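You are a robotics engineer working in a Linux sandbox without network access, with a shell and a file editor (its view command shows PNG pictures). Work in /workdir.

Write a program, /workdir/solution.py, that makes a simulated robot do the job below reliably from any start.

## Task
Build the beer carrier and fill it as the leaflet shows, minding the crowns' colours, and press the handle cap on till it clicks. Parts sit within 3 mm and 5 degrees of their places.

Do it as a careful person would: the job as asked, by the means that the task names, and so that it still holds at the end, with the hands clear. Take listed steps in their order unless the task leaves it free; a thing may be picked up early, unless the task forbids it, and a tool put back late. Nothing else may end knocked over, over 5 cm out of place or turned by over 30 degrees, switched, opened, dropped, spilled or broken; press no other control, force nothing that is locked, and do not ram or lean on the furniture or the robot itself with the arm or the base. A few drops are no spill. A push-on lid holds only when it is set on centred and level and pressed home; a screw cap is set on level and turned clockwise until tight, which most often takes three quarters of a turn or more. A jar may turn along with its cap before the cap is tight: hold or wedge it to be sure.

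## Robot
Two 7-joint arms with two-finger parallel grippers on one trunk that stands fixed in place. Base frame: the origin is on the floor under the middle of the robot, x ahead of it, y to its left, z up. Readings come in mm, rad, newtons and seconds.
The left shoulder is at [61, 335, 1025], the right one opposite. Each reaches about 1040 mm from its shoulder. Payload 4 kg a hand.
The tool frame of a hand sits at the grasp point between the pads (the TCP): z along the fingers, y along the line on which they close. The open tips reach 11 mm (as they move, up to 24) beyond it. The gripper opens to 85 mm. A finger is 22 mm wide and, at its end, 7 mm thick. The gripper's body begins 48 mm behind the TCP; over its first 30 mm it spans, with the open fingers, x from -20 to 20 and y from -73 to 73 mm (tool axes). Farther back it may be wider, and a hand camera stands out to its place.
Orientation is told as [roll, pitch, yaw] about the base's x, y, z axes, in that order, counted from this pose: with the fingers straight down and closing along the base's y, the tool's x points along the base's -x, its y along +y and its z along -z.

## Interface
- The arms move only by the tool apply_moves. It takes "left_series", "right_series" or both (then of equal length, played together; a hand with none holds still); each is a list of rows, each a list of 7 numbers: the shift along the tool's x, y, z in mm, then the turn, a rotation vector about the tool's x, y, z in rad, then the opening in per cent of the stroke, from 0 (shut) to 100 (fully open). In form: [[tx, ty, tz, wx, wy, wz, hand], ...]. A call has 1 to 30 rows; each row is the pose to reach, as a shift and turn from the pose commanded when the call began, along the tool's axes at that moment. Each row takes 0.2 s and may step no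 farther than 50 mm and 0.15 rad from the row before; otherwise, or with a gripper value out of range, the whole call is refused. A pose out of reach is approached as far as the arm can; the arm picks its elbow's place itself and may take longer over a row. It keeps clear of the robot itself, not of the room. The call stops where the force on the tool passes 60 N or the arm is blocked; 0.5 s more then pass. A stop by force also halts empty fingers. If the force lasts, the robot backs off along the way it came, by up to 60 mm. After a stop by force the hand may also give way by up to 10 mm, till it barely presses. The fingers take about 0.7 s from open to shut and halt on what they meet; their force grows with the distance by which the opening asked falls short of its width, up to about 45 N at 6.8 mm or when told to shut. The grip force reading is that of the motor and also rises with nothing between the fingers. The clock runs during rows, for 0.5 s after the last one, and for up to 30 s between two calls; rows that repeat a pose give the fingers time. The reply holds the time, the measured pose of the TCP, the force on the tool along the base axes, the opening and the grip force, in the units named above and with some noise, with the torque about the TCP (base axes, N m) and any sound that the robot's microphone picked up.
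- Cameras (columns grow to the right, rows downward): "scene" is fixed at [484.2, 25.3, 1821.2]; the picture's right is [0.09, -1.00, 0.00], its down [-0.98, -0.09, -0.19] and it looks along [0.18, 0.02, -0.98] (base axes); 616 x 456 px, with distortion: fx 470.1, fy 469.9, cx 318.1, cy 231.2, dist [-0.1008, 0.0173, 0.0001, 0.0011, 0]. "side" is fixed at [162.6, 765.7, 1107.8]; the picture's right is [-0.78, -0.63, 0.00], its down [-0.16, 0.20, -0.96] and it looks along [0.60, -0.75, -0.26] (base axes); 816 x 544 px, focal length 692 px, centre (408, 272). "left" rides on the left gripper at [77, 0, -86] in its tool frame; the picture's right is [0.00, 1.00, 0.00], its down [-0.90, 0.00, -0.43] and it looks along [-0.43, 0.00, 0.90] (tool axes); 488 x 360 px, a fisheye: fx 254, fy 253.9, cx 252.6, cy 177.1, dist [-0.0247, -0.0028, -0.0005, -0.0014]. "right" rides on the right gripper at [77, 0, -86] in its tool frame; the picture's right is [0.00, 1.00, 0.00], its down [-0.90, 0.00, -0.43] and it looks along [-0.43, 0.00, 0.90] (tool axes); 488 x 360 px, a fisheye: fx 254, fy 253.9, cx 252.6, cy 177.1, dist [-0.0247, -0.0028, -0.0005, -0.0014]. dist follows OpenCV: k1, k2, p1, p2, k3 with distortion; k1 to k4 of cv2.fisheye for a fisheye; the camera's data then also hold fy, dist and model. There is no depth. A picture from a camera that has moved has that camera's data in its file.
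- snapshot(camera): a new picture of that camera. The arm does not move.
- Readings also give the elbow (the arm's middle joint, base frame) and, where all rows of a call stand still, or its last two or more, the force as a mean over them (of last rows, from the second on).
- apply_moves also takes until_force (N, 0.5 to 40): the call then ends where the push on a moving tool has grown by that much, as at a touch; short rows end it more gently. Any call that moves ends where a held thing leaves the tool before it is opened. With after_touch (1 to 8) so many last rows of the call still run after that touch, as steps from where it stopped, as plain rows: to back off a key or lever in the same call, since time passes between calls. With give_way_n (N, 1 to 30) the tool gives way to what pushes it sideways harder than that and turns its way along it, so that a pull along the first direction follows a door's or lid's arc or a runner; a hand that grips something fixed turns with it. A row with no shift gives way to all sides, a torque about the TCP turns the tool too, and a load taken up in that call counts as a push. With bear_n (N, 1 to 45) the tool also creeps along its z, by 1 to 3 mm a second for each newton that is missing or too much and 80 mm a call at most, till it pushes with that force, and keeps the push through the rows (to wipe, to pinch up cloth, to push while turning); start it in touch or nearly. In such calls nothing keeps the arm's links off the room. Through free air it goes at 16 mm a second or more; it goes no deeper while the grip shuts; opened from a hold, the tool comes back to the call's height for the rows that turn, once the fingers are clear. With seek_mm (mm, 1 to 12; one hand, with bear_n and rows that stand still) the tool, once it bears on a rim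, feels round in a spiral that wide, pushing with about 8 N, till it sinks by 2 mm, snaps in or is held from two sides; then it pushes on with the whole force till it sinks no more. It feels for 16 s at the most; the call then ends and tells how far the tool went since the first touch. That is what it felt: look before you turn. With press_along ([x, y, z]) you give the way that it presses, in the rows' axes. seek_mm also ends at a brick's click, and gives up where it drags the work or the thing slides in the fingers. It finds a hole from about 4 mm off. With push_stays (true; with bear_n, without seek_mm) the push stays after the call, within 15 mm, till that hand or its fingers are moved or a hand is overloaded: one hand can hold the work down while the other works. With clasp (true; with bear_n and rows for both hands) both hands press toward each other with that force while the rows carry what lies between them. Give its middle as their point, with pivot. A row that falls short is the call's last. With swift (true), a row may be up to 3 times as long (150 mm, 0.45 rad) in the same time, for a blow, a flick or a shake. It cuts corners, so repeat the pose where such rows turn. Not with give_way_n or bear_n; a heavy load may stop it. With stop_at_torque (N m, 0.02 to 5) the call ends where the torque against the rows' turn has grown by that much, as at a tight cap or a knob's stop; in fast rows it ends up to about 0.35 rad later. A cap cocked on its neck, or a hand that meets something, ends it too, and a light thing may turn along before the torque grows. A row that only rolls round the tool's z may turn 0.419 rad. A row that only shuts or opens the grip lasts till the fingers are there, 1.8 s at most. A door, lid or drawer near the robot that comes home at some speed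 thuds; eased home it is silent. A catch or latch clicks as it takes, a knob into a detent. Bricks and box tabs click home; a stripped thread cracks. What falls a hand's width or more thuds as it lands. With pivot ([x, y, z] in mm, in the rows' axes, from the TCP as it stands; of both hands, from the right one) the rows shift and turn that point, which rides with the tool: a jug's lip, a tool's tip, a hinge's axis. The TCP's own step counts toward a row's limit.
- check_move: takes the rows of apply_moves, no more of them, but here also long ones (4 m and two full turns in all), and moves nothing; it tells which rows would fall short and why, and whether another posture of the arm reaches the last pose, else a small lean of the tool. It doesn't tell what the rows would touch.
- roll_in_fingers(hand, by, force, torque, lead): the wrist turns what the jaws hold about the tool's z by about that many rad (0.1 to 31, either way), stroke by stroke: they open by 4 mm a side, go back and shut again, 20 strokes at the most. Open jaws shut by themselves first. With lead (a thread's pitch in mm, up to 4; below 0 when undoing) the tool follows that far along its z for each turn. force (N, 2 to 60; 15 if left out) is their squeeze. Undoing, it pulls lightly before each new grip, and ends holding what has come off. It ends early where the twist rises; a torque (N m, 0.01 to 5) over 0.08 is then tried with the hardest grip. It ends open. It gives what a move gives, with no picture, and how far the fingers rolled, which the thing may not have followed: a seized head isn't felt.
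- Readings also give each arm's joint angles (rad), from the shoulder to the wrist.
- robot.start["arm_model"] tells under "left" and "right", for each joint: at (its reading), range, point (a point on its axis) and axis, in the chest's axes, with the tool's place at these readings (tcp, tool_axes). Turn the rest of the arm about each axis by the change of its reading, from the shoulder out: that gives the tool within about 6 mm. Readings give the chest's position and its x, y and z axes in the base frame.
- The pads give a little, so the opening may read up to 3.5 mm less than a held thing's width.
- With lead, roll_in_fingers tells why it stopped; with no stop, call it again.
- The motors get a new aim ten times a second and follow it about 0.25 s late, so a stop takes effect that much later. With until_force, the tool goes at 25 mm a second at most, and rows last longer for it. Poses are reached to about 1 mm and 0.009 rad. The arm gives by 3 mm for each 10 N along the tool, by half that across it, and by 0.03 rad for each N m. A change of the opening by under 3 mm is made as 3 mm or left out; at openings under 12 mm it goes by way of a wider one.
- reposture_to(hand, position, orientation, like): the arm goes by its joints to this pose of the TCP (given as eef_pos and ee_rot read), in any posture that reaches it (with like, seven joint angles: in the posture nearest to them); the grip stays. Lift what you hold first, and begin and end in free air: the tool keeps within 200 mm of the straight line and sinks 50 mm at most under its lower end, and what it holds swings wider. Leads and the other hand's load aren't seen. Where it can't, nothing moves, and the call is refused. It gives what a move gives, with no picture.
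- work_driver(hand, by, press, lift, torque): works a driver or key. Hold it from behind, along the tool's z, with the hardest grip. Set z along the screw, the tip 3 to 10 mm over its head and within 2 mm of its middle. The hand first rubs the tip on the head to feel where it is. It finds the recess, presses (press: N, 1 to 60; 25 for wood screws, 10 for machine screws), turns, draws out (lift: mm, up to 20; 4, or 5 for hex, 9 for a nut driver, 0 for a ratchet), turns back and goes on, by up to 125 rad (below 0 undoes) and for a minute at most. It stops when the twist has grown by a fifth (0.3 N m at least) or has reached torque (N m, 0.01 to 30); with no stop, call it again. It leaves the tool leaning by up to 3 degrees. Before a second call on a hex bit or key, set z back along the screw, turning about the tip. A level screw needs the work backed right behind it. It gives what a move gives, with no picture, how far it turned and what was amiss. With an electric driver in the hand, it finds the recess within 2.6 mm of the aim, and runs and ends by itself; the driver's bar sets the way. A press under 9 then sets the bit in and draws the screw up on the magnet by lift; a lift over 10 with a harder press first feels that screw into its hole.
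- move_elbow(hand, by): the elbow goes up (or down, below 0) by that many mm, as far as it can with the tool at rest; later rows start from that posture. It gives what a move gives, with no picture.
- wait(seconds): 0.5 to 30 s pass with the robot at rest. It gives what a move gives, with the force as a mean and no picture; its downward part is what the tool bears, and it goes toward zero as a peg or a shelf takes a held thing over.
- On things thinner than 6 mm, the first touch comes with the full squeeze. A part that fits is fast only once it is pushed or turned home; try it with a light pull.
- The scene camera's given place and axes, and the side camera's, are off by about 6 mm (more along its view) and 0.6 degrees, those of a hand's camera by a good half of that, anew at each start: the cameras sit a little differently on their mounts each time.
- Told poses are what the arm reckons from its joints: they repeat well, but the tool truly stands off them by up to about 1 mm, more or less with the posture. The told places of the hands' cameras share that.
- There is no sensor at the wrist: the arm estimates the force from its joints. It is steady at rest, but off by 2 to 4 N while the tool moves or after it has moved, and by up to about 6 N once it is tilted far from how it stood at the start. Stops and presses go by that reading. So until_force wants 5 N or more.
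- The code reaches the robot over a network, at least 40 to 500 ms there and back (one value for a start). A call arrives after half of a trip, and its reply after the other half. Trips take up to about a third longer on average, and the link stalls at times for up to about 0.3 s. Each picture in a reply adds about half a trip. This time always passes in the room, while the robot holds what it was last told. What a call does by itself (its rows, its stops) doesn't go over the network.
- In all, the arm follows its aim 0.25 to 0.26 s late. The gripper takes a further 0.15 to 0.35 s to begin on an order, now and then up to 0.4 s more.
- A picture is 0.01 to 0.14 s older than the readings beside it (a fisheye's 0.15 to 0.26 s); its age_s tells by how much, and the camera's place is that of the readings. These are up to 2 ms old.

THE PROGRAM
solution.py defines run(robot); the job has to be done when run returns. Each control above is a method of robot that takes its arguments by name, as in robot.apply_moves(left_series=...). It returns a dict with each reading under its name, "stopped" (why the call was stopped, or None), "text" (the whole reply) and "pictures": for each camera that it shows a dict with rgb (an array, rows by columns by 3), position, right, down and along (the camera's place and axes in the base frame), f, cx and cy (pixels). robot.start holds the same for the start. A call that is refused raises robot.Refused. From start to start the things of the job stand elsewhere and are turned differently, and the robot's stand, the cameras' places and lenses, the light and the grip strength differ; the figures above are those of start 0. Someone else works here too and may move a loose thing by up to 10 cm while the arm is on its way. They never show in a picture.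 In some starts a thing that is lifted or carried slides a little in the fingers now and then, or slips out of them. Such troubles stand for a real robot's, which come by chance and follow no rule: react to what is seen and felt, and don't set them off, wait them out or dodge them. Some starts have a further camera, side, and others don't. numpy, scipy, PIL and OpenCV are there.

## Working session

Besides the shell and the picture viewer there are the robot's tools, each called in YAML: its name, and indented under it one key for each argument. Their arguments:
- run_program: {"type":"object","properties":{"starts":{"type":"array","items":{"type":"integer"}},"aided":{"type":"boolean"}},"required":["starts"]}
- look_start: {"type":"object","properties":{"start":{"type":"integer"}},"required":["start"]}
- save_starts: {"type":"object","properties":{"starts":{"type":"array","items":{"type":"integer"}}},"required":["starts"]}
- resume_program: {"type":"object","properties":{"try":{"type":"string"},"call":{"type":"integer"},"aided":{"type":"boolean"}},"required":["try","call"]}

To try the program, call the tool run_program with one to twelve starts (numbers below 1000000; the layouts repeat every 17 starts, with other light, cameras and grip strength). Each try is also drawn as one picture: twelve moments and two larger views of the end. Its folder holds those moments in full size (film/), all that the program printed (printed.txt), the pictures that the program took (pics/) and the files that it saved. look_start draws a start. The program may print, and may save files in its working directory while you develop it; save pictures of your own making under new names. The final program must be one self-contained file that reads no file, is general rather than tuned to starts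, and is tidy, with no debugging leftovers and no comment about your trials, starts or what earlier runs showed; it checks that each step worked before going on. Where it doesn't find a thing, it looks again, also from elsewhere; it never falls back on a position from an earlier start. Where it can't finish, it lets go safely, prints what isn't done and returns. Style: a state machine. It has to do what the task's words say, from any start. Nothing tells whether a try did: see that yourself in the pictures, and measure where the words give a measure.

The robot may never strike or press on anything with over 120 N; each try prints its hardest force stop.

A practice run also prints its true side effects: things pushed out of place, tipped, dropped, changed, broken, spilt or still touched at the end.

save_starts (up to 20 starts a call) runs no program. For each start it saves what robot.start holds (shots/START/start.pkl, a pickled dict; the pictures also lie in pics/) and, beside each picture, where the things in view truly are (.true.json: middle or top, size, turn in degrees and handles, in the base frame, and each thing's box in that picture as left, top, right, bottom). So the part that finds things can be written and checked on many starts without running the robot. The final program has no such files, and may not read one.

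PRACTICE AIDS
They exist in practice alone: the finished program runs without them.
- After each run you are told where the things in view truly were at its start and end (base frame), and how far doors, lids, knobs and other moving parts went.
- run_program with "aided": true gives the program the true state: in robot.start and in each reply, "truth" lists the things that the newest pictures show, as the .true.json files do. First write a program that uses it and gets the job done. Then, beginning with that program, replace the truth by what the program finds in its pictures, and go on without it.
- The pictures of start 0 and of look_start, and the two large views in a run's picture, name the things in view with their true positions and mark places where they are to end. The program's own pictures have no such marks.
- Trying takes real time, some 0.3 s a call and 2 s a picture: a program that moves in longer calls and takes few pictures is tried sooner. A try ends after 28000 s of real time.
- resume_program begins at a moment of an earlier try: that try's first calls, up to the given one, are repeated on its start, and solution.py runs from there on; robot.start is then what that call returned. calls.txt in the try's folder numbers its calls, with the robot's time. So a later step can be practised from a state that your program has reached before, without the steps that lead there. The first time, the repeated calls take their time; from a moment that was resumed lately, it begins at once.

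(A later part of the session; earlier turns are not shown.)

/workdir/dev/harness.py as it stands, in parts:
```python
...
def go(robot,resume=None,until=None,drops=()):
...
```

```bash
cd /workdir/dev; cat p5_arms.py; cat harness.py
```

```text
# ----------------------------------------------------------------------------
# Arms: kinematics, clearance and moves
# ----------------------------------------------------------------------------

class Trouble(Exception):
    """A step did not work as it should; it may be tried again."""


class Lost(Trouble):
    """A thing is not where it was."""

    def __init__(self, thing, how="is not where it was"):
        super().__init__(f"the {thing.name} {how}")
        self.thing = thing


class Slipped(Lost):
    """The thing in the hand has left it."""


class NoWay(Trouble):
    """An arm finds no clear way to where it is wanted."""


def euler_rotation(axis, angles):
    return Rotation.from_euler(axis, np.reshape(angles, (-1, 1))).as_matrix()


class Kinematics:
    """The seven-joint arm; every method takes many postures or poses at once."""

    def __init__(self, start, hand):
        model, chest = start["arm_model"][hand], np.array(start["chest position"])
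        self.home, self.limits = np.array(model["at"]), np.array(model["range"])
        self.points, self.axes = np.array(model["point"]) + chest, unit(np.array(model["axis"]))
        self.tool = pose(np.array(model["tcp"]) + chest,
                         Rotation.from_matrix(np.array(model["tool_axes"]).T).as_matrix())
        self.cross = np.cross(self.axes[:, None], np.eye(3)).transpose(0, 2, 1)
        tool, points, axes = (a[0] for a in self.forward(np.zeros((1, 7))))
        self.senses = np.sign(axes[:, 1] + axes[:, 2])
        self.shoulder, self.stretched = points[1], tool[:3, :3]
        self.upper, self.fore, self.hand = np.diff([points[1, 2], points[3, 2], points[5, 2], tool[2, 3]])

    def forward(self, postures):
        """Tool poses, and a point on each joint's axis with that axis."""
        count = len(postures)
        rotation, origin = np.tile(np.eye(3), (count, 1, 1)), np.zeros((count, 3))
        points, axes = np.empty((count, 7, 3)), np.empty((count, 7, 3))
        for i in range(7):
            points[:, i], axes[:, i] = rotation @ self.points[i] + origin, rotation @ self.axes[i]
            angle = (postures[:, i] - self.home[i])[:, None, None]
            k = self.cross[i]
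            rotation = rotation @ (np.eye(3) + np.sin(angle) * k + (1 - np.cos(angle)) * (k @ k))
            origin = points[:, i] - rotation @ self.points[i]
        tools = np.tile(np.eye(4), (count, 1, 1))
        tools[:, :3, :3], tools[:, :3, 3] = rotation @ self.tool[:3, :3], rotation @ self.tool[:3, 3] + origin
        return tools, points, axes

    def reach(self, postures, goal, rounds=3):
        """Move the joints as little as it takes to the goal, as the arm itself does; also tells success."""
        for done in range(rounds + 1):
            tools, points, axes = self.forward(postures)
            turns = Rotation.from_matrix(goal[:3, :3] @ tools[:, :3, :3].transpose(0, 2, 1)).as_rotvec()
            miss = np.c_[(goal[:3, 3] - tools[:, :3, 3]) / 300, turns]
            if done < rounds:
                slopes = np.concatenate([np.cross(axes, tools[:, None, :3, 3] - points) / 300, axes], 2)
                gram = slopes.transpose(0, 2, 1) @ slopes + 2e-4 * np.eye(6)
                postures = postures + (slopes @ np.linalg.solve(gram, miss[..., None]))[..., 0]
        inside = ((postures > self.limits[:, 0] + 0.06) & (postures < self.limits[:, 1] - 0.06)).all(1)
        return postures, inside & (np.linalg.norm(miss, axis=1) < 0.004)

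    def spans(self, goal):
        """Whether the wrist lies within the arm's span for this tool pose."""
        return 200 < np.linalg.norm(goal[:3, 3] - self.hand * goal[:3, 2] - self.shoulder) < self.upper + self.fore - 14

    def postures(self, goal):
        """Postures for a tool pose with the elbow on the upper side, the easiest first, and their strain."""
        if not self.spans(goal):
            return np.zeros((0, 7)), np.zeros(0)
        wrist = goal[:3, 3] - self.hand * goal[:3, 2]
        span = np.linalg.norm(wrist - self.shoulder)
        way = (wrist - self.shoulder) / span
        along = (span ** 2 + self.upper ** 2 - self.fore ** 2) / (2 * span)
        above = unit(UP - way[2] * way)
        swivel = np.radians([0, 15, -15, 30, -30, 45, -45, 65, -65])
        upper = along * way + math.sqrt(self.upper ** 2 - along ** 2) * (
            np.cos(swivel)[:, None] * above + np.sin(swivel)[:, None] * np.cross(way, above))
        q = np.zeros((len(swivel), 7))
        ahead = np.where(upper @ (way * [1, 1, 0]) < 0, -1, 1)
        q[:, 0] = np.arctan2(ahead * upper[:, 1], ahead * upper[:, 0])
        q[:, 1] = ahead * np.arccos(upper[:, 2] / self.upper)
        frame = euler_rotation("z", q[:, 0]) @ euler_rotation("y", q[:, 1])
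        fore = np.einsum("nij,ni->nj", frame, (span * way - upper) / self.fore)
        q[:, 2], q[:, 3] = np.arctan2(fore[:, 1], fore[:, 0]), np.arccos(np.clip(fore[:, 2], -1, 1))
        frame = frame @ euler_rotation("z", q[:, 2]) @ euler_rotation("y", q[:, 3])
        rest = frame.transpose(0, 2, 1) @ goal[:3, :3] @ self.stretched.T
        q[:, 4] = np.arctan2(rest[:, 1, 2], rest[:, 0, 2])
        q[:, 5] = np.arccos(np.clip(rest[:, 2, 2], -1, 1))
        q[:, 6] = np.arctan2(rest[:, 2, 1], -rest[:, 2, 0])
        q = np.vstack([q, q * [1, 1, 1, 1, 1, -1, 1] + [0, 0, 0, 0, np.pi, 0, np.pi]])
        q, reached = self.reach(wrap(q * self.senses, 2 * np.pi), goal)
        room = np.minimum(q - self.limits[:, 0], self.limits[:, 1] - q)
        strain = (np.tile(swivel, 2) ** 2 + 0.08 * q[:, 4] ** 2 + 0.3 * q[:, 2] ** 2
                  + 8 * (np.maximum(0.45 - room, 0) ** 2).sum(1)
                  + 10 * (np.maximum([0.7, 0.4] - np.abs(q[:, [3, 5]]), 0) ** 2).sum(1))
        order = [i for i in np.argsort(strain) if reached[i]]
        return q[order], strain[order]


def between(a, b, share):
    return a @ nudge(offset(a, b) * share)


def stations(poses, step):
    """Poses along the straight ways through the given ones, without the first."""
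    found = []
    for a, b in zip(poses, poses[1:]):
        way = offset(a, b)
        turn_step = np.clip(step / 150, 0.02, 0.12)
        count = max(1, math.ceil(np.linalg.norm(way[:3]) / step), math.ceil(np.linalg.norm(way[3:]) / turn_step))
        found += [a @ nudge(way * (i + 1) / count) for i in range(count)]
    return found


def placed(balls, poses):
    """The balls (rows of centre and radius) at each of the poses."""
    poses = np.asarray(poses)
    centres = balls[:, :3] @ poses[:, :3, :3].transpose(0, 2, 1) + poses[:, None, :3, 3]
    return np.c_[centres.reshape(-1, 3), np.tile(balls[:, 3], len(poses))]


def crowding(things, balls):
    """The least gap between things and balls (rows of centre and radius), told up to 30 mm."""
    return min([thing.clearance(balls) for thing in things] + [30.0])


class Arm:
    """One arm of the rig with its hand, and what that holds."""

    def __init__(self, rig, name, side):
        self.rig, self.name, self.side = rig, name, side
        self.kinematics = Kinematics(rig.reading, name)
        self.opening = min(100.0, self.gap / 0.85)
        self.aim = self.tool
        self.hand = Thing(name + " hand", gripper_solid(round(self.gap)), self.tool)
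        self.mount = Mount(View(rig.reading["pictures"][name]), self.tool)
        self.held, self.width = None, 0.0

    @property
    def tool(self):
        axes = Rotation.from_euler("xyz", self.rig.reading[self.name + "_ee_rot"]).as_matrix() @ TOOL_AT_REST
        return pose(self.rig.reading[self.name + "_eef_pos"], axes)

    @property
    def posture(self):
        return np.array(self.rig.reading[self.name + "_joint angles"], float)

    @property
    def gap(self):
        return self.rig.reading[self.name + "_finger_gap"]

    @property
    def force(self):
        return np.array(self.rig.reading[self.name + "_wrist_force"], float)

    @property
    def other(self):
        return self.rig.left if self is self.rig.right else self.rig.right

    # -- clearance --

    def balls(self, postures, gap=None, tools=None):
        """Balls that cover the hand and the arm in each posture."""
        reckoned, joints, _ = self.kinematics.forward(postures)
        tools = reckoned if tools is None else tools
        balls = [placed(gripper_balls(round(self.gap if gap is None else gap)), tools)]
        shares = np.linspace(0, 1, 9)[:, None, None]
        for a, b in ((5, 3), (3, 1)):
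            centres = joints[:, a] * (1 - shares) + joints[:, b] * shares
            radii = np.broadcast_to(np.where(shares == 0, 66.0, 56.0), centres.shape[:2] + (1,))
            balls.append(np.concatenate([centres, radii], 2).reshape(-1, 4))
        return np.vstack(balls)

    def obstacles(self, spare=()):
        carried = self.hand.family
        return [thing for thing in self.rig.things if thing not in carried and thing not in spare]

    def apart(self, balls, posture):
        """The least gap between the balls and the other arm in a posture, less a margin."""
        theirs = self.other.balls(posture[None])
        theirs = np.vstack([theirs[theirs[:, 3] > 12], placed(FINGER_HULL, self.other.kinematics.forward(posture[None])[0])])
        near = ((balls[:, :3] > theirs[:, :3].min(0) - 160) & (balls[:, :3] < theirs[:, :3].max(0) + 160)).all(1)
        if not near.any():
            return 30.0
        return (cdist(balls[near, :3], theirs[:, :3]) - balls[near, 3:] - theirs[:, 3]).min() - 10

    def clearance(self, postures):
        """The least gap that the arm and its load leave in these postures, even if that slides down a little."""
        balls = self.balls(postures)
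        if self.held is not None:
            tools = self.kinematics.forward(postures)[0] @ inverse(self.tool)
            load = placed(self.held.solid.skin, tools @ self.held.pose)
            balls = np.vstack([balls, load, load - (0, 0, 18, 0)])
        return min(crowding(self.obstacles(), balls), self.apart(balls, self.other.posture))

    def follow(self, posture, tools):
        """The postures that take the tool through the poses by small steps; None if it can't."""
        path = [posture[None]]
        for tool in tools[1:]:
            following, reached = self.kinematics.reach(path[-1], tool, 2)
            if not reached[0] or np.abs(following - path[-1]).max() > 0.3:
                return None
            path.append(following)
        return np.vstack(path)

    def options(self, ways, gap=None, spare=(), margin=2.0, beside=(), near=None):
        """Yield cost, index and first posture of each way (a cost and poses to pass) that is clear, best first.

        The other arm counts only in the postures given as beside."""
        things, near = self.obstacles(spare), self.posture if near is None else near
        hand = gripper_balls(round(self.gap if gap is None else gap))
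        ranked, paths = [], {}
        for index, (cost, poses) in enumerate(ways):
            if poses[0][2, 2] < 0.15 and all(self.kinematics.spans(t) for t in poses):
                paths[index] = np.array([poses[0]] + stations(poses, 12.0))
                room = crowding(things, placed(hand, paths[index]))
                if room >= margin:
                    cost += 1.5 / (room - margin + 1)
                    ranked += [(cost + strain + 0.25 * np.abs(posture - near).max(), index, posture)
                               for posture, strain in zip(*self.kinematics.postures(poses[0]))]
        for cost, index, posture in sorted(ranked, key=lambda entry: entry[0]):
            postures = self.follow(posture, paths[index])
            if postures is not None:
                balls = self.balls(postures, gap, paths[index])
                if crowding(things, balls) >= margin and all(self.apart(balls, other) >= margin for other in beside):
                    yield cost, index, posture

    def route(self, goal, margin=12.0, wide=False):
        """Postures that lead to the goal posture by moves of the joints, or None."""
        ends = [self.posture, goal]
        levels = [min(margin, self.clearance(q[None]) - 1.5) for q in ends]
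        if self.passable(*ends, *levels, margin):
            return goal[None]
        vias = itertools.chain(self.detours(*ends), self.scatter(*ends) if wide else ())
        nodes = np.array(ends + [q for q in vias if self.clearance(q[None]) > margin])
        places = self.kinematics.forward(nodes)[0][:, :3, 3]
        lengths = cdist(nodes, nodes, "chebyshev") + cdist(places, places) / 500 + 0.35
        lengths += (self.held is not None) * np.clip((TABLE_FRONT + 30 - places[:, 0]) / 60, 0, 1.5)
        lengths[0, 1] = np.inf
        checked = set()
        for _ in range(1200 if wide else 300):
            total, before = dijkstra(lengths, indices=0, return_predecessors=True)
            if not np.isfinite(total[1]):
                break
            chain = [1]
            while chain[0] != 0:
                chain.insert(0, before[chain[0]])
            for a, b in sorted(zip(chain, chain[1:]), key=min):
                first, last = (levels[i] if i < 2 else margin for i in (a, b))
                if (a, b) not in checked and not self.passable(nodes[a], nodes[b], first, last, margin):
                    lengths[a, b] = np.inf
                    break
                checked.add((a, b))
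            else:
                return nodes[chain[1:]]
        return None

    def scatter(self, first, last):
        """Postures strewn round the way between two others, with the hand slanted much as it is at the ends."""
        chance = np.random.default_rng(0)
        ends = self.kinematics.forward(np.array([first, last]))[0]
        for share in np.linspace(-0.3, 1.3, 90).clip(0, 1):
            like = first + share * (last - first)
            via = self.kinematics.forward(like[None])[0][0]
            lean = np.cross(via[:3, :3] @ between(*ends, share)[2, :3], UP)
            via[:3, :3] = Rotation.from_rotvec(lean + chance.normal(0, (0.06, 0.06, 0.25))).as_matrix() @ via[:3, :3]
            via[:3, 3] = between(*ends, share)[:3, 3] + chance.uniform((-200, -90, -60), (60, 90, 220)) * chance.uniform(0.3, 1.2)
            postures, strain = self.kinematics.postures(via)
            if len(postures):
                yield postures[(np.abs(postures - like).sum(1) + 0.3 * strain).argmin()]

    def detours(self, first, last):
        """Postures above, behind and between two others."""
        ends = self.kinematics.forward(np.array([first, last]))[0]
        vias = []
        for like, end in zip((first, last), ends):
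            vias += [(like, shift(x, 0, z) @ end) for x, z in (
                (0, 50), (0, 115), (-20, 165), (-60, 60), (-60, 190), (-150, 240), (-140, 10), (-130, -140))]
            vias += [(like, end @ shift(z=-70)), (like, shift(z=70) @ end @ shift(z=-120))]
        for share in (0.25, 0.5, 0.75):
            like = first + share * (last - first)
            middle = self.kinematics.forward(like[None])[0][0]
            middle[:3, 3] = between(*ends, share)[:3, 3]
< truncated lines 294-324 >
... returns its index."""
        options = list(itertools.islice(self.options(ways, gap, spare, margin, [self.other.posture]), 8))
        for wide in (False, True) if thorough else (False,):
            for _, index, posture in options[:4] if wide else options:
                chain = self.route(posture, wide=wide)
                if chain is not None:
                    goals = list(self.kinematics.forward(chain)[0][:-1]) + [ways[index][1][0]]
                    if all(self.swing(goal, like) for goal, like in zip(goals, chain)):
                        return index
        raise NoWay(f"the {self.name} arm finds no clear way")

    def bend(self, a, b):
        """How far the tool leaves the straight line when the joints go evenly from a to b."""
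        shares = np.linspace(0, 1, 9)[:, None]
        places = self.kinematics.forward(a + shares * (b - a))[0][:, :3, 3]
        return np.linalg.norm(places - places[0] - shares * (places[-1] - places[0]), axis=1).max()

    def swing(self, goal, like, halvings=4):
        """Go evenly by the joints to a pose; tells whether it went.

        On a long move the robot would pick a way of its own, so that is halved, as is one that it refuses."""
        short = np.abs(like - self.posture).max() < 1.2 and self.bend(self.posture, like) < 50
        if short and self.reposture(goal, like):
            return True
        middle = (self.posture + like) / 2
        return (halvings > 0 and self.swing(self.kinematics.forward(middle[None])[0][0], middle, halvings - 1)
                and self.swing(goal, like, halvings - 1))

    def reposture(self, goal, like):
        try:
            self.rig.call("reposture_to", hand=self.name, position=goal[:3, 3].tolist(),
                          orientation=roll_pitch_yaw(goal[:3, :3] @ TOOL_AT_REST), like=like.tolist())
        except self.rig.robot.Refused:
            return False
        arrived = np.linalg.norm(self.tool[:3, 3] - goal[:3, 3]) < 4 and not self.rig.reading["stopped"]
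        self.aim = goal if arrived else self.tool
        self.check_hold()
        if not arrived:
            self.line(shift(z=25) @ self.aim, step=5, until_force=20)
            raise Trouble(f"the {self.name} arm was stopped on its way")
        return True

    def rows(self, poses):
        return {self.name + "_series": [offset(self.aim, t).tolist() + [self.opening] for t in poses]}

    def line(self, *goals, step=20.0, **guard):
        """Move straight through the poses, by step mm a row; tells whether the move ran to its end."""
        ahead = stations([self.aim, *goals], step)
        while ahead:
            poses, ahead = ahead[:30], ahead[30:]
            stopped = self.rig.call("apply_moves", **self.rows(poses), **guard)["stopped"]
            self.aim = self.got_to(poses) if stopped else poses[-1]
            self.check_hold()
            if stopped:
                return False
        return True

    def got_to(self, poses):
        """The pose commanded after a stop: on the way, as far along as the tool got."""
        way = np.array([self.aim] + stations([self.aim, *poses], 0.1))
        misses = np.linalg.norm(way[:, :3, 3] - self.tool[:3, 3], axis=1)
        best = (misses + 100 * np.linalg.norm(way[:, :3, :3] - self.tool[:3, :3], axis=(1, 2))).argmin()
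        return way[best] if misses[best] < 4 else self.tool

    def open_to(self, gap):
        if abs(gap - 0.85 * self.opening) > 0.5 or abs(gap - self.gap) > 3:
            self.opening = min(100.0, gap / 0.85)
            self.rig.call("apply_moves", **self.rows([self.aim] * 2))

    def check_hold(self):
        if self.held is not None and self.gap < self.width - 4.0:
            thing, self.held = self.held, None
            raise Slipped(thing, f"slipped out of the {self.name} hand")


class Rig:
    """The robot, its newest readings and the things that are known to be round it."""

    def __init__(self, robot):
        self.robot, self.reading = robot, robot.start
        self.arms = self.left, self.right = Arm(self, "left", 1), Arm(self, "right", -1)
        self.things = []
        self.at_rest, self.snaps = True, 0

    def call(self, control, **arguments):
        self.reading = getattr(self.robot, control)(**arguments)
        self.at_rest = control == "wait"
        self.snaps += any(line.startswith("heard") and ("snap" in line or "click" in line)
                          for line in self.reading["text"].splitlines())
        for arm in self.arms:
            arm.hand.solid = gripper_solid(round(arm.gap))
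            arm.hand.move_to(arm.tool)
        return self.reading

    def together(self, goals):
        """Move both hands a short way at once."""
        rows = {}
        for arm, goal in goals.items():
            rows.update(arm.rows([between(arm.aim, goal, share) for share in (0.5, 1.0, 1.0)]))
        stopped = self.call("apply_moves", **rows)["stopped"]
        for arm, goal in goals.items():
            arm.aim = arm.tool if stopped else goal

    def rest(self):
        if not self.at_rest:
            self.call("wait", seconds=0.5)

    def view(self, arm):
        self.rest()
        picture = self.robot.snapshot(camera=arm.name)["pictures"][arm.name]
        view = View(picture, arm.mount)
        view.hands = [Thing(each.hand.name, each.hand.solid, each.tool) for each in self.arms]
        return view
"""Development wrapper: log to a file, checkpoints, overlays."""
import lib,time,io,traceback,sys,os
from lib import *
LOG=None
def log(*a): print(*a,file=LOG,flush=True)
class Spy:
    def __init__(s,robot,n=0): s.r=robot; s.start=robot.start; s.Refused=robot.Refused; s.n=n; s.last=robot.start; s.truth=None
    job=None
    def compare(s,bases):
        j=s.job; out=[]; own=[]
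        for t in s.truths:
            kind=next((k for k in ('floor','end panel','side rail','cross divider','long divider','peg','bottle','cap','handle') if k in t['name']),None)
            mine=[p for p in j.scene.things if p.name==kind]
            if not mine or 'centre' not in t: continue
            miss,p=min(((np.array(t['centre'])-apply(p.pose,p.solid.box.mean(0)),p) for p in mine),key=lambda e:np.linalg.norm(e[0]))
            if np.linalg.norm(miss)>(3.5 if j.scene.calibrated else 12): out.append(f"{t['name']} at {t['centre']} off {np.round(miss)} yaw {t.get('yaw')} tilt {t.get('tilt')}")
            if p in bases: own.append(f'{kind} {np.round(miss,1)}')
        out=sorted(set(out))
        if own: log('  err',' ; '.join(sorted(set(own))))
        if out and out!=s.told: log(f'  TRUTH #{s.n}',' ; '.join(out)[:400])
        s.told=out
    truths=[]
    told=None
    def __getattr__(s,name):
        def f(**k):
            s.n+=1
            try: r=getattr(s.r,name)(**k)
            except s.Refused as e: log(f'  #{s.n} {name} REFUSED {e}'); raise
            if name=='snapshot':
                t=r.get('truth') or []; s.truths=s.truths+list(t['things'] if isinstance(t,dict) else t); return r
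            s.truths=[]
            s.last=r
            for h in [k['hand']] if 'hand' in k else [h for h in('left','right') if h+'_series' in k]:
                ex=f"rows {len(k[h+'_series'])} {np.round(k[h+'_series'][-1][:3],1)}" if name=='apply_moves' else ''
                log(f"  #{s.n} {name[:5]} {h[0]} t{r['time_s']:.0f}",np.round(r[h+'_eef_pos'],1),'F',r[h+'_wrist_force'],'M',r[h+'_moment'],'gap',round(r[h+'_finger_gap'],1),ex,{a:b for a,b in k.items() if np.isscalar(b) and a!='hand'} or '','STOP '+r['stopped'][:90] if r['stopped'] else '')
            for l in r['text'].split('\n'):
                if l.strip() and not l.startswith(('left_','right_','time_s','chest','stopped in row')) and 'allow a turn' not in l: log('     |',l[:200])
            return r
        return f
def table():
    t={k:v for k,v in vars(lib).items() if isinstance(v,(Solid,Kind))}
    return t
class P(pickle.Pickler):
    def persistent_id(s,o):
        if isinstance(o,Spy): return 'robot'
        if isinstance(o,(Solid,Kind)):
            for k,v in s.t.items():
                if v is o: return k
def dump(o,path):
    with open(path,'wb') as f: p=P(f); p.t=table(); p.dump(o)
def load(path,robot=None):
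    class U(pickle.Unpickler):
        def persistent_load(s,k): return robot if k=='robot' else getattr(lib,k)
    with open(path,'rb') as f: return U(f).load()
def slim(views):
    for v in views: v.__dict__.pop('ridges',None)
View.__getstate__=lambda s:{k:(v.astype(np.uint8) if k=='image' else v) for k,v in s.__dict__.items() if k not in('linear','ridges')}
def _set(s,d): s.__dict__.update(d); s.image=s.image.astype(np.float32); s.linear=(s.image/255)**GAMMA
View.__setstate__=_set
Solid.__getstate__=lambda s:{k:v for k,v in s.__dict__.items() if k not in('edges','skin')}
def strip(job):
    job.rig.reading={k:v for k,v in job.rig.reading.items() if k not in('pictures',)}
def fmt(six): return f'[{six[0]:.1f} {six[1]:.1f} {six[2]:.1f} | '+' '.join(f'{np.degrees(a):.1f}' for a in six[3:])+']'
def go(robot,resume=None,until=None,drops=()):
    global LOG
    LOG=open('log.txt','w'); os.makedirs('ck',exist_ok=True); os.makedirs('fit',exist_ok=True)
    spy=Spy(robot)
    log('cwd',os.getcwd())
    if resume:
        job=load(f'/workdir/runs/{resume[0]}/ck/{resume[1]:04d}.pkl',spy); spy.n=resume[1]
        old=job.steps; job.steps=leaflet_steps()
        for a,b in zip(old,job.steps): b.part=a.part
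        if job.plan and job.plan.step in old: job.plan=job.plan._replace(step=job.steps[old.index(job.plan.step)])
        fresh=Job.__new__(Job)
        try:
            robot.start.setdefault('arm_model',pickle.load(open('/workdir/shots/0/start.pkl','rb'))['arm_model'])
            Job.__init__(fresh,spy)
            for o,n in((job,fresh),(job.scene,fresh.scene),(job.rig,fresh.rig),(job.rig.left,fresh.rig.left),(job.rig.right,fresh.rig.right)):
                for k,v in vars(n).items(): vars(o).setdefault(k,v)
        except Exception as e: log('no defaults',e)
    else: job=Job(spy)
    spy.job=job
    follow=Scene.follow; count=[0]
    def spy_follow(sc,views,*bases,**k):
        count[0]+=1; tag=f'{spy.n:04d}_{count[0]}'; strip(job); sc.truth=spy.truths; dump((sc,views,bases,k),f'fit/{tag}.pkl'); before=[b.pose for b in bases]; t=time.process_time()
        try: return follow(sc,views,*bases,**k)
        finally:
            log(f'  FIT {tag}',' ; '.join(f'{b.name} moved {fmt(offset(p@b.pivot,b.pose@b.pivot))} '+' '.join('%.2f/%d'%agreement([v],b.family,sc.things) for v in views) for b,p in zip(bases,before)),f'cpu {time.process_time()-t:.1f}'); spy.compare(bases)
    Scene.follow=spy_follow
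    confirm=Scene.confirm
    def spy_confirm(sc,view,part,wary):
        count[0]+=1; tag=f'{spy.n:04d}_{count[0]}'; bases=[part.anchor,part] if part.anchor in sc.bases else [part]
        strip(job); sc.truth=spy.truths; dump((sc,[view],bases,{}),f'fit/{tag}.pkl'); before=[b.pose for b in bases]; t=time.process_time()
        try: return confirm(sc,view,part,wary)
        finally:
            log(f'  FIT {tag}',' ; '.join(f'{b.name} moved {fmt(offset(p@b.pivot,b.pose@b.pivot))} '+'%.2f/%d'%agreement([view],b.family,sc.things) for b,p in zip(bases,before)),f'cpu {time.process_time()-t:.1f}'); spy.compare(bases)
    Scene.confirm=spy_confirm
    retrieve=Scene.retrieve
    def spy_retrieve(sc,views,part,corners):
        count[0]+=1; tag=f'{spy.n:04d}_{count[0]}'; strip(job); sc.truth=spy.truths; dump((sc,views,part,corners),f'fit/R{tag}.pkl'); t=time.process_time()
        r=retrieve(sc,views,part,corners)
        log(f'  RETRIEVE R{tag}',part.name,r,show(part.pose),'centre',part.centre,'%.2f/%d'%agreement(views,[part],sc.things),f'cpu {time.process_time()-t:.1f}'); spy.compare([part]); return r
    Scene.retrieve=spy_retrieve
    swing=Arm.swing; drops=list(drops.get(int(os.getcwd().split('start')[-1].split('_')[0]),())) if drops else []; swings=[0]; skipping=bool(drops)
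    def spy_swing(arm,goal,like,halvings=3):
        due=[d for d in drops if job.plan and job.step.name.startswith(d[0])]
        if job.state is State.CARRY and arm.held is not None and due and halvings==3:
            swings[0]+=1
            if swings[0]>due[0][1]:
                drops.remove(due[0]); share=due[0][2]; swings[0]=0; mid=arm.posture+share*(like-arm.posture)
                if share: swing(arm,arm.kinematics.forward(mid[None])[0][0],mid)
                log('  INJECTED DROP',arm.held.name,arm.held.centre); arm.open_to(arm.width+14); arm.rig.call('wait',seconds=1); arm.open_to(0); arm.check_hold()
        return swing(arm,goal,like,halvings)
    Arm.swing=spy_swing
    short=Job.short_of_seat
    def spy_short(s): r=short(s); log('  short',r); return r
    Job.short_of_seat=spy_short
    lib.print=lambda *a:(log('PRINT',*a),print(*a))
    n_states=0; began=time.time()
    try:
        while job.state is not State.END:
            strip(job); dump(job,f'ck/{spy.n:04d}.pkl') if not os.path.exists(f'ck/{spy.n:04d}.pkl') else None
            if until and until(job): break
            st=job.state; log(f'== {st.value} @{spy.n} t{spy.last["time_s"]:.0f}',job.plan.step.name if job.plan and st is not State.CHOOSE else '')
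            t0=time.process_time(); job.advance(); n_states+=1
            if time.process_time()-t0>25: log(f'  cpu {time.process_time()-t0:.0f}')
            if job.state is State.GIVE_UP and skipping and job.plan and (step:=next((s for s in job.steps if s.part is None),None)) and step.kind not in(PANELS,HANDLES,CAPS):
                log('  SKIP',step.name); part=job.part
                for arm in job.rig.arms: job.put_down(arm)
                if step.aside: job.steps=[s for s in job.steps if s is not step and s.source is not step]
                else: job.steps.remove(step)
                job.scene.parts.remove(part); job.tries=0; job.proofs=None; job.state=State.CHOOSE
            if n_states>MOST_STATES or time.time()-began>6000: log('HARNESS STOP'); job.give_up(); break
            if st is State.CHOOSE and job.state is State.FETCH and job.plan: log('  plan',job.step.name,job.arm.name,'part',job.scene.parts.index(job.part),'grip',[i for i,g in enumerate(job.part.grips) if g is job.plan.grip],f'margin {job.plan.margin}',f'cost {job.plan.cost:.1f}')
            if st is State.CALIBRATE: log('  mounts',*[fmt(offset(np.eye(4),m)) for m in (a.mount.pose for a in job.rig.arms)],'floor',show(job.scene.floor.pose))
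            if st is State.INSPECT: log('  final',' '.join(f'{s.kind.name[:3]}{np.round((inverse(job.scene.floor.pose)@s.part.pose)[:3,3]-s.seat[:3,3],1)}' for s in job.steps if not s.aside))
            if st is State.CHECK: log('  placed',job.step.name,fmt(offset(job.scene.floor.pose@job.step.seat,job.part.pose)),'floor',show(job.scene.floor.pose))
    except Exception:
        log(traceback.format_exc()); print(traceback.format_exc()[-600:])
    print('done',sum(s.part is not None for s in job.steps),'of',len(job.steps))
    return job
```

```bash
cd /workdir/dev; sed -i 's/def spy_swing(arm,goal,like,halvings=3)/def spy_swing(arm,goal,like,halvings=4)/; s/and due and halvings==3/and due and halvings==4/' harness.py; sed -n 290,326p p5_arms.py; cat rall.py; cat > /workdir/solution.py <<'E'
import sys; sys.path.insert(0,'/workdir/dev')
import harness
def run(robot): harness.go(robot, until=lambda job: job.steps[9].part is not None or job.tries>=3)
E
cat /workdir/runs/017_start101/printed.txt
```

```text
        for share in (0.25, 0.5, 0.75):
            like = first + share * (last - first)
            middle = self.kinematics.forward(like[None])[0][0]
            middle[:3, 3] = between(*ends, share)[:3, 3]
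            if self.held is not None:
                lean = np.cross(middle[:3, :3] @ between(*ends, share)[2, :3], UP)
                middle[:3, :3] = Rotation.from_rotvec(lean).as_matrix() @ middle[:3, :3]
            vias += [(like, shift(x, 0, z) @ middle) for x, z in ((0, 30), (-60, 120), (-150, 200), (-170, 0), (-150, -90))]
        for like, via in vias:
            postures, strain = self.kinematics.postures(via)
            if len(postures):
                yield postures[(np.abs(postures - like).sum(1) + 0.3 * strain).argmin()]

    def passable(self, a, b, first, last, margin):
        """Whether the joints may go straight from a to b; near the ends smaller gaps will do."""
        coarse = self.kinematics.forward(a + np.linspace(0, 1, 9)[:, None] * (b - a))[0]
        places = coarse[:, :3, 3]
        if self.bend(a, b) > 150 or places[:, 2].min() < places[[0, -1], 2].min() - 35:
            return False
        if self.held is not None:
            ups = (coarse @ self.held.seat)[:, :3, :3].transpose(0, 2, 1) @ UP
            swing = np.arccos(np.clip(ups @ ups[[0, -1]].T, -1, 1))
            if swing.sum(1).max() > swing[0, 1] + 0.45:
                return False
        length = np.linalg.norm(np.diff(places, axis=0), axis=1).sum() + 120 * np.abs(b - a).max()
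        shares = np.linspace(0, 1, int(length / 14) + 3)
        path = a + shares[:, None] * (b - a)
        zones = np.where(shares * length < 45, 0, np.where((1 - shares) * length < 45, 2, 1))
        return all(self.clearance(path[zones == zone]) >= least
                   for zone, least in ((1, margin), (0, min(first, last)), (2, last)) if (zones == zone).any())

    # -- moves --

    def travel(self, ways, gap=None, spare=(), margin=2.0, thorough=True):
        """Go to the beginning of the best of the ways that is clear; returns its index."""
        options = list(itertools.islice(self.options(ways, gap, spare, margin, [self.other.posture]), 8))
        for wide in (False, True) if thorough else (False,):
"""redo all saved searches, compare with the truth"""
from harness import *
import glob
for f in sys.argv[1:]:
    sc,views,part,corners=load(f); t=time.process_time()
    part.redness={'peg':.25,'cap':-.45}.get(part.name,math.nan) if math.isnan(getattr(part,'redness',math.nan)) else part.redness
    r=sc.retrieve(views,part,corners)
    tr=[np.array(x['centre']) for x in getattr(sc,'truth',[]) if part.name in x['name'] and 'centre' in x]
    print(f[-30:],part.name,r,part.centre.round(),'%.2f/%d'%agreement(views,[part],sc.things),'red %.2f'%sc.redness(views,part),'miss',min([np.linalg.norm(c-part.centre) for c in tr],default=np.nan).round() if tr else '-',f'cpu {time.process_time()-t:.0f}',flush=True)
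check: the far side rail is 30.8 mm short of its seat
check: the far side rail is 32.4 mm short of its seat
check: the far side rail is 31.3 mm short of its seat
check: the far side rail is 32.1 mm short of its seat
check: the far side rail is 31.2 mm short of its seat
check: the far side rail is 33.0 mm short of its seat
lower: the side rail does not go down into its seat
check: the far side rail is 31.9 mm short of its seat
Not done: far side rail, near side rail, right cross divider, left cross divider, long divider, yellow bottle of the far row, black bottle of the far row, red bottle of the far row, red bottle of the near row, black bottle of the near row, yellow bottle of the near row, handle, handle cap
```

run_program:
  starts: [101]
  aided: true

```text
start 101: the program ran to its end; ended at 380 s after 193 calls; force stops 0; side effects: none; picture: runs/023_start101/film.png
truly, at the start (base frame, mm): carrier floor middle [692.0, 20.0, 752.0], turned -89.0 degrees; end panel middle [677.0, 437.0, 872.0], turned -2.0 degrees; end panel middle [676.0, 395.0, 872.0], turned -2.0 degrees; side rail middle [675.0, 353.0, 779.0], turned -2.0 degrees; side rail middle [674.0, 314.0, 779.0], turned -2.0 degrees; long divider middle [673.0, 275.0, 779.0], turned -2.0 degrees; cross divider middle [671.0, 236.0, 779.0], turned -2.0 degrees; cross divider middle [670.0, 197.0, 779.0], turned -2.0 degrees; locking peg middle [640.0, -174.0, 772.0], turned -88.0 degrees; locking peg middle [643.0, -226.0, 772.0], turned -88.0 degrees; locking peg middle [645.0, -278.0, 772.0], turned -88.0 degrees; locking peg middle [647.0, -330.0, 772.0], turned -88.0 degrees; stout beer bottle middle [729.0, -185.0, 834.0], turned -138.0 degrees; pale beer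 bottle middle [733.0, -275.0, 834.0], turned -113.0 degrees; amber beer bottle middle [736.0, -365.0, 834.0], turned -88.0 degrees; pale beer bottle middle [817.0, -182.0, 834.0], turned -63.0 degrees
truly, at the end (base frame, mm): carrier floor middle [600.0, 26.0, 752.0], turned -90.0 degrees; end panel middle [677.0, 437.0, 872.0], turned -2.0 degrees; end panel middle [600.0, -81.0, 864.0], turned 0.0 degrees; side rail middle [675.0, 353.0, 779.0], turned -2.0 degrees; side rail middle [674.0, 314.0, 779.0], turned -2.0 degrees; long divider middle [673.0, 275.0, 779.0], turned -2.0 degrees; cross divider middle [671.0, 236.0, 779.0], turned -2.0 degrees; cross divider middle [670.0, 197.0, 779.0], turned -2.0 degrees; locking peg middle [640.0, -174.0, 772.0], turned -88.0 degrees; locking peg middle [745.0, 135.0, 764.0], turned -90.0 degrees; locking peg middle [645.0, -278.0, 772.0], turned -88.0 degrees; locking peg middle [770.0, 30.0, 764.0], turned -75.0 degrees; stout beer bottle middle [729.0, -185.0, 834.0], turned -138.0 degrees; pale beer bottle middle [733.0, -275.0, 834.0], turned -113.0 degrees; amber beer bottle middle [736.0, -365.0, 834.0], turned -88.0 degrees; pale beer bottle middle [817.0, -182.0, 834.0], turned -63.0 degrees
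slide_on: the end panel does not slide home
check: the right end panel is 5.1 mm short of its seat
check: the right end panel is 5.0 mm short of its seat
done 2 of 21
```

```bash
cd /workdir/runs/023_start101; awk '/== carry.*right end/{p=1} p' log.txt | cut -c1-260 | head -90
```

```text
== carry @124 t260 right end panel
  #125 repos r t262 [711.3  15.9 887.5] F [-0.1, 0.2, -0.8] M [0.14, 0.06, -0.05] gap 22.4   
  #126 repos r t264 [ 611.6 -298.1 1012.9] F [-0.1, 0.5, -1.0] M [-0.01, 0.07, 0.0] gap 22.4   
  #127 repos r t266 [ 369.8 -429.9 1100.2] F [-1.0, -0.3, 0.0] M [0.25, -0.1, -0.1] gap 22.8   
  #128 repos l t268 [ 676.8  395.6 1076.7] F [-0.5, -1.0, -3.6] M [0.19, -0.29, -0.17] gap 8.8   
  #129 repos l t271 [ 579.3  134.  1141.2] F [-0.5, -0.3, -3.1] M [0.14, -0.1, -0.3] gap 8.8   
  #130 repos l t273 [ 601.3 -128.7 1013.8] F [-0.1, -1.2, -2.4] M [0.24, 0.11, 0.13] gap 8.8   
== align @130 t273 right end panel
  #131 apply r t275 [ 369.8 -429.9 1100.3] F [-0.8, -0.4, 0.3] M [0.23, -0.14, -0.06] gap 85.3 rows 2 [0. 0. 0.]  
  #132 repos r t277 [ 393.7 -449.6 1052.8] F [-0.7, -0.9, 0.5] M [0.1, -0.03, 0.02] gap 85.3   
  #133 repos r t280 [ 445.9 -343.  1029.3] F [-0.6, -0.9, 0.1] M [0.12, -0.02, 0.26] gap 85.3   
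  #134 repos r t284 [ 562.7 -262.7  907. ] F [-0.5, 0.8, -0.3] M [-0.06, 0.03, -0.03] gap 85.3   
  #135 repos r t287 [ 521.9 -256.1  899. ] F [-1.5, 1.8, -2.8] M [0.47, -0.12, -0.22] gap 85.3   
  FIT 0138_19 floor moved [2.1 0.5 0.2 | 0.1 -0.1 0.1] 0.93/211 1.00/32 ; end panel moved [-0.8 -1.2 2.1 | 0.0 -0.1 -0.0] 1.00/116 0.92/190 cpu 0.2
  err end panel [-1.7 -0.7  0.6] ; floor [-1.1 -1.2 -0.5]
  #139 apply l t291 [ 602.8 -129.8 1017.4] F [-1.2, 1.2, -2.9] M [-0.05, -0.11, -0.34] gap 8.8 rows 1 [ 2.7  1.  -1.5] {'until_force': 10} 
  #140 apply l t293 [ 603.2 -129.8  988.7] F [-0.3, 0.4, -3.5] M [-0.06, -0.12, -0.16] gap 8.8 rows 6 [-9.7 -0.  26.3] {'until_force': 10} 
  #141 apply r t295 [ 522.2 -256.1  898.7] F [-2.1, 1.3, -2.2] M [0.39, -0.1, -0.19] gap 0.0 rows 2 [0. 0. 0.]  
  #142 repos r t297 [ 462.1 -256.5  959. ] F [-1.9, 2.0, -3.1] M [0.57, -0.2, -0.21] gap 0.0   
  #143 repos r t299 [ 464.4 -151.9  880.7] F [-1.3, -0.4, -2.5] M [0.5, -0.24, 0.08] gap 0.0   
  #144 repos r t302 [ 387.5 -120.5  855.5] F [-0.8, 1.0, -2.0] M [0.09, -0.16, 0.0] gap 0.0   
  #145 repos r t305 [405.9 -52.4 832.7] F [-0.2, 1.3, -0.6] M [-0.08, -0.04, -0.11] gap 0.0   
  #146 repos r t307 [593.1  15.2 811.1] F [0.1, 0.1, 0.2] M [0.05, 0.15, 0.19] gap 0.0   
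  #147 apply r t309 [592.9  15.4 792.1] F [-1.3, 1.4, -0.2] M [-0.07, 0.12, 0.12] gap 0.0 rows 1 [-15.6   0.   10.9] {'until_force': 15} 
  #148 apply r t311 [592.9  15.  785.1] F [-4.0, -0.4, 11.4] M [-0.05, 0.12, 0.16] gap 0.0 rows 7 [-11.5   0.    8. ]  
  FIT 0151_20 floor moved [-7.7 -0.4 0.0 | -0.0 0.0 0.1] 0.35/139 0.96/161 ; end panel moved [-4.6 -0.1 -3.0 | -0.1 -0.5 0.4] 0.91/110 0.98/112 cpu 1.0
  err end panel [ 4.9 -0.7 -1.2] ; floor [ 6.7 -0.9 -0.5]
  TRUTH #151 carrier floor at [602.0, 14.0, 752.0] off [ 7. -1. -0.] yaw -90.0 tilt 0 ; end panel at [601.0, -129.0, 879.0] off [ 5. -1. -1.] yaw 0.0 tilt 0 ; locking peg at [640.0, -174.0, 772.0] off [ 4. -1.  1.] yaw -88.0 tilt 0 ; locking peg at [645.0, -27
  #152 apply l t315 [ 601.3 -130.   987.3] F [-0.1, -0.2, -1.9] M [0.13, -0.18, -0.01] gap 8.8 rows 1 [-2.3  0.4  0.3] {'until_force': 10} 
  #153 apply l t316 [ 601.2 -129.3  974.7] F [0.9, 0.5, -2.1] M [0.06, -0.06, -0.03] gap 8.8 rows 3 [-4.6 -0.  12.2] {'until_force': 10} 
== slide_on @153 t316 right end panel
  #154 apply l t318 [ 602.4 -129.6  974.4] F [0.5, 0.8, 3.3] M [0.05, -0.13, -0.19] gap 8.8 rows 4 [-1.6 -0.   4.2] {'until_force': 10} 
  short [  0.77 -42.34   0.88]
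  #155 apply l t318 [ 601.2 -129.2  974.4] F [0.2, -0.2, -2.5] M [0.08, -0.39, -0.18] gap 8.8 rows 1 [ 1.6 -1.  -4.3]  
  #156 apply l t322 [ 601.2 -101.4  974.2] F [0.0, -0.6, -1.6] M [-0.04, 0.16, -0.09] gap 8.8 rows 20 [  0.4 -49.    0. ] {'until_force': 10} STOP stopped in row 15 (left hand): the force on the tool changed by as much as was asked; the 
  short [  0.43 -24.59  -0.02]
PRINT slide_on: the end panel does not slide home
== back_out @156 t322 right end panel
  #157 apply l t326 [ 601.1 -127.3 1017.6] F [-0.5, 0.6, -3.2] M [-0.05, -0.35, -0.39] gap 8.8 rows 15 [ 14.5  28.3 -39.1] {'until_force': 25} 
== carry @157 t326 right end panel
  #158 repos l t327 [ 601.6 -130.1 1015.9] F [0.3, -0.5, -3.1] M [0.24, -0.09, -0.31] gap 8.8   
== align @158 t327 right end panel
  #159 apply r t328 [592.9  18.2 814.8] F [0.4, 1.0, -0.9] M [-0.05, 0.19, -0.15] gap 0.0 rows 2 [ 24.6  -0.  -17.2]  
  #160 apply r t330 [592.8  18.7 814.7] F [0.3, 0.8, -1.1] M [-0.04, 0.16, -0.12] gap 85.3 rows 2 [0. 0. 0.]  
  #161 repos r t332 [435.2 -44.3 946.1] F [-0.2, 1.1, -0.1] M [-0.03, 0.08, -0.16] gap 85.3   
  FIT 0164_21 floor moved [7.1 5.5 0.8 | 0.0 -0.0 -0.1] 0.93/217 0.68/258 ; end panel moved [4.0 0.2 1.2 | 0.1 0.4 -0.5] 1.00/115 0.93/195 cpu 0.6
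  err end panel [-0.9 -0.7 -0.4] ; floor [-1.4 -0.4 -1.2]
  TRUTH #164 locking peg at [640.0, -174.0, 772.0] off [ 4. -1.  1.] yaw -88.0 tilt 0 ; locking peg at [645.0, -278.0, 772.0] off [ 4. -1.  1.] yaw -88.0 tilt 0 ; locking peg at [770.0, 30.0, 764.0] off [4. 0. 1.] yaw -75.0 tilt 0 ; pale beer bottle at [733.0,
  #165 apply l t336 [ 603.7 -123.5 1017.1] F [-0.1, -0.2, -2.8] M [0.18, -0.35, -0.13] gap 8.8 rows 2 [ 2.4 -5.6  0.4] {'until_force': 10} 
  #166 apply l t338 [ 604.4 -123.8  988.3] F [0.2, 0.0, -2.4] M [0.09, -0.04, -0.21] gap 8.8 rows 6 [-9.7 -0.  26.3] {'until_force': 10} 
  #167 apply r t340 [435.3 -44.1 945.6] F [-0.2, 1.1, 0.0] M [-0.02, 0.1, -0.16] gap 0.0 rows 2 [0. 0. 0.]  
  #168 repos r t342 [592.   20.5 811.5] F [-1.0, 1.2, -1.0] M [-0.04, -0.14, 0.04] gap 0.0   
  #169 apply r t344 [592.8  20.8 793.3] F [-0.9, 0.8, 0.2] M [0.01, 0.06, 0.18] gap 0.0 rows 1 [-15.6   0.   10.9] {'until_force': 15} 
  #170 apply r t346 [592.6  20.3 784.8] F [-4.3, -0.9, 9.5] M [-0.05, -0.02, 0.11] gap 0.0 rows 7 [-11.5   0.    8. ]  
  FIT 0173_22 floor moved [-7.6 0.5 -0.5 | -0.0 0.0 0.2] 0.37/139 0.94/162 ; end panel moved [-3.4 -0.2 -2.2 | -0.0 -0.9 0.5] 0.91/110 0.94/108 cpu 0.9
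  err end panel [ 4.6 -0.9 -0.7] ; floor [ 6.1 -0.9 -0.7]
  TRUTH #173 carrier floor at [601.0, 20.0, 752.0] off [ 6. -1. -1.] yaw -90.0 tilt 0 ; end panel at [602.0, -123.0, 879.0] off [ 5. -1. -1.] yaw 0.0 tilt 0 ; locking peg at [640.0, -174.0, 772.0] off [ 4. -1.  1.] yaw -88.0 tilt 0 ; locking peg at [645.0, -27
  #174 apply l t349 [ 601.  -124.1  987.6] F [1.5, -1.7, -2.3] M [0.39, 0.19, -0.08] gap 8.8 rows 1 [-3.3 -0.3  0.2] {'until_force': 10} 
  #175 apply l t350 [ 601.2 -123.3  974.3] F [0.3, -1.4, -3.3] M [0.32, -0.05, 0.03] gap 8.8 rows 3 [-4.7 -0.  12.1] {'until_force': 10} 
== slide_on @175 t350 right end panel
  #176 apply l t352 [ 601.5 -123.6  974. ] F [1.7, -0.8, 2.3] M [0.38, 0.17, -0.03] gap 8.8 rows 4 [-1.6 -0.   4.2] {'until_force': 10} 
  short [ -0.56 -42.32   0.48]
  #177 apply l t353 [ 599.6 -123.6  974.4] F [-1.2, -1.7, -0.1] M [0.21, -0.14, -0.15] gap 8.8 rows 1 [ 1.5 -1.  -3.9]  
  #178 apply l t357 [600.4 -74.5 974.3] F [0.5, -0.7, -3.7] M [-0.04, -0.18, -0.28] gap 8.8 rows 20 [  0.3 -49.   -0. ] {'until_force': 10} 
  short [0.63 6.36 0.25]
  #179 apply l t359 [600.9 -80.5 974.1] F [0.2, -0.1, -2.7] M [-0.01, 0.11, -0.05] gap 8.8 rows 4 [-0.   6.5  0. ]  
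== release @179 t359 right end panel
  #180 apply l t360 [600.7 -80.3 974.5] F [-1.1, 0.6, -1.5] M [-0.08, -0.17, -0.2] gap 21.8 rows 2 [0. 0. 0.]  
  #181 apply l t362 [ 584.1  -80.3 1016.8] F [-1.4, 0.7, -1.7] M [-0.1, -0.16, -0.23] gap 21.8 rows 6 [ -0.   0. -45.]  
== check @181 t362 right end panel
  FIT 0184_23 floor moved [5.8 5.6 0.8 | 0.0 -0.0 -0.5] 0.92/154 0.96/113 ; end panel moved [4.5 0.5 0.9 | 0.1 0.1 0.3] 0.96/169 0.83/78 cpu 0.9
  err end panel [ 0.  -1.1 -1.1] ; floor [-0.6 -0.5 -1.5]
  TRUTH #184 locking peg at [640.0, -174.0, 772.0] off [ 4. -1.  1.] yaw -88.0 tilt 0 ; locking peg at [645.0, -278.0, 772.0] off [ 4. -1.  1.] yaw -88.0 tilt 0 ; locking peg at [770.0, 30.0, 764.0] off [4. 0. 1.] yaw -75.0 tilt 0 ; pale beer bottle at [733.0,
PRINT check: the right end panel is 5.1 mm short of its seat
  placed right end panel [-0.4 -5.1 0.2 | 0.0 0.1 0.8] floor [600.65  26.51 741.5 ] rpy [ 0.01  0.01 -0.28]
== check @184 t363 right end panel
  #185 apply r t366 [592.   20.4 808.7] F [-1.0, 1.3, -0.8] M [-0.04, 0.09, -0.24] gap 0.0 rows 2 [ 24.6  -0.  -17.2]  
  #186 apply r t368 [592.4  20.2 808.9] F [-1.2, 1.4, -1.2] M [-0.07, 0.05, -0.21] gap 85.3 rows 2 [0. 0. 0.]  
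  #187 repos r t370 [408.  -47.5 832.2] F [-0.5, 0.4, -0.3] M [0.1, 0.08, -0.03] gap 85.3   
  #188 repos r t374 [ 394.1 -115.6  854.3] F [-0.6, -0.6, -2.5] M [0.24, 0.02, -0.06] gap 85.3   
  #189 repos r t376 [ 486.5 -133.   840.8] F [-2.3, -0.1, -2.6] M [0.35, -0.2, -0.13] gap 85.3   
  #190 repos r t379 [ 534.7 -250.8  899.7] F [-2.2, 2.1, -2.2] M [0.36, -0.01, -0.31] gap 85.3   
  FIT 0193_24 floor moved [-0.0 -0.0 -0.0 | 0.1 -0.0 0.0] 0.92/154 0.97/113 0.94/198 0.87/110 ; end panel moved [-0.3 -5.0 -0.0 | 0.1 -0.0 0.8] 0.95/162 0.85/78 0.98/163 0.88/251 cpu 2.1
  err end panel [ 0.2 -1.1 -0.9] ; floor [-0.6 -0.4 -1.5]
PRINT check: the right end panel is 5.0 mm short of its seat
  placed right end panel [-0.3 -5.0 0.1 | -0.0 0.0 0.8] floor [600.6   26.47 741.49] rpy [ 0.1  -0.   -0.27]
```

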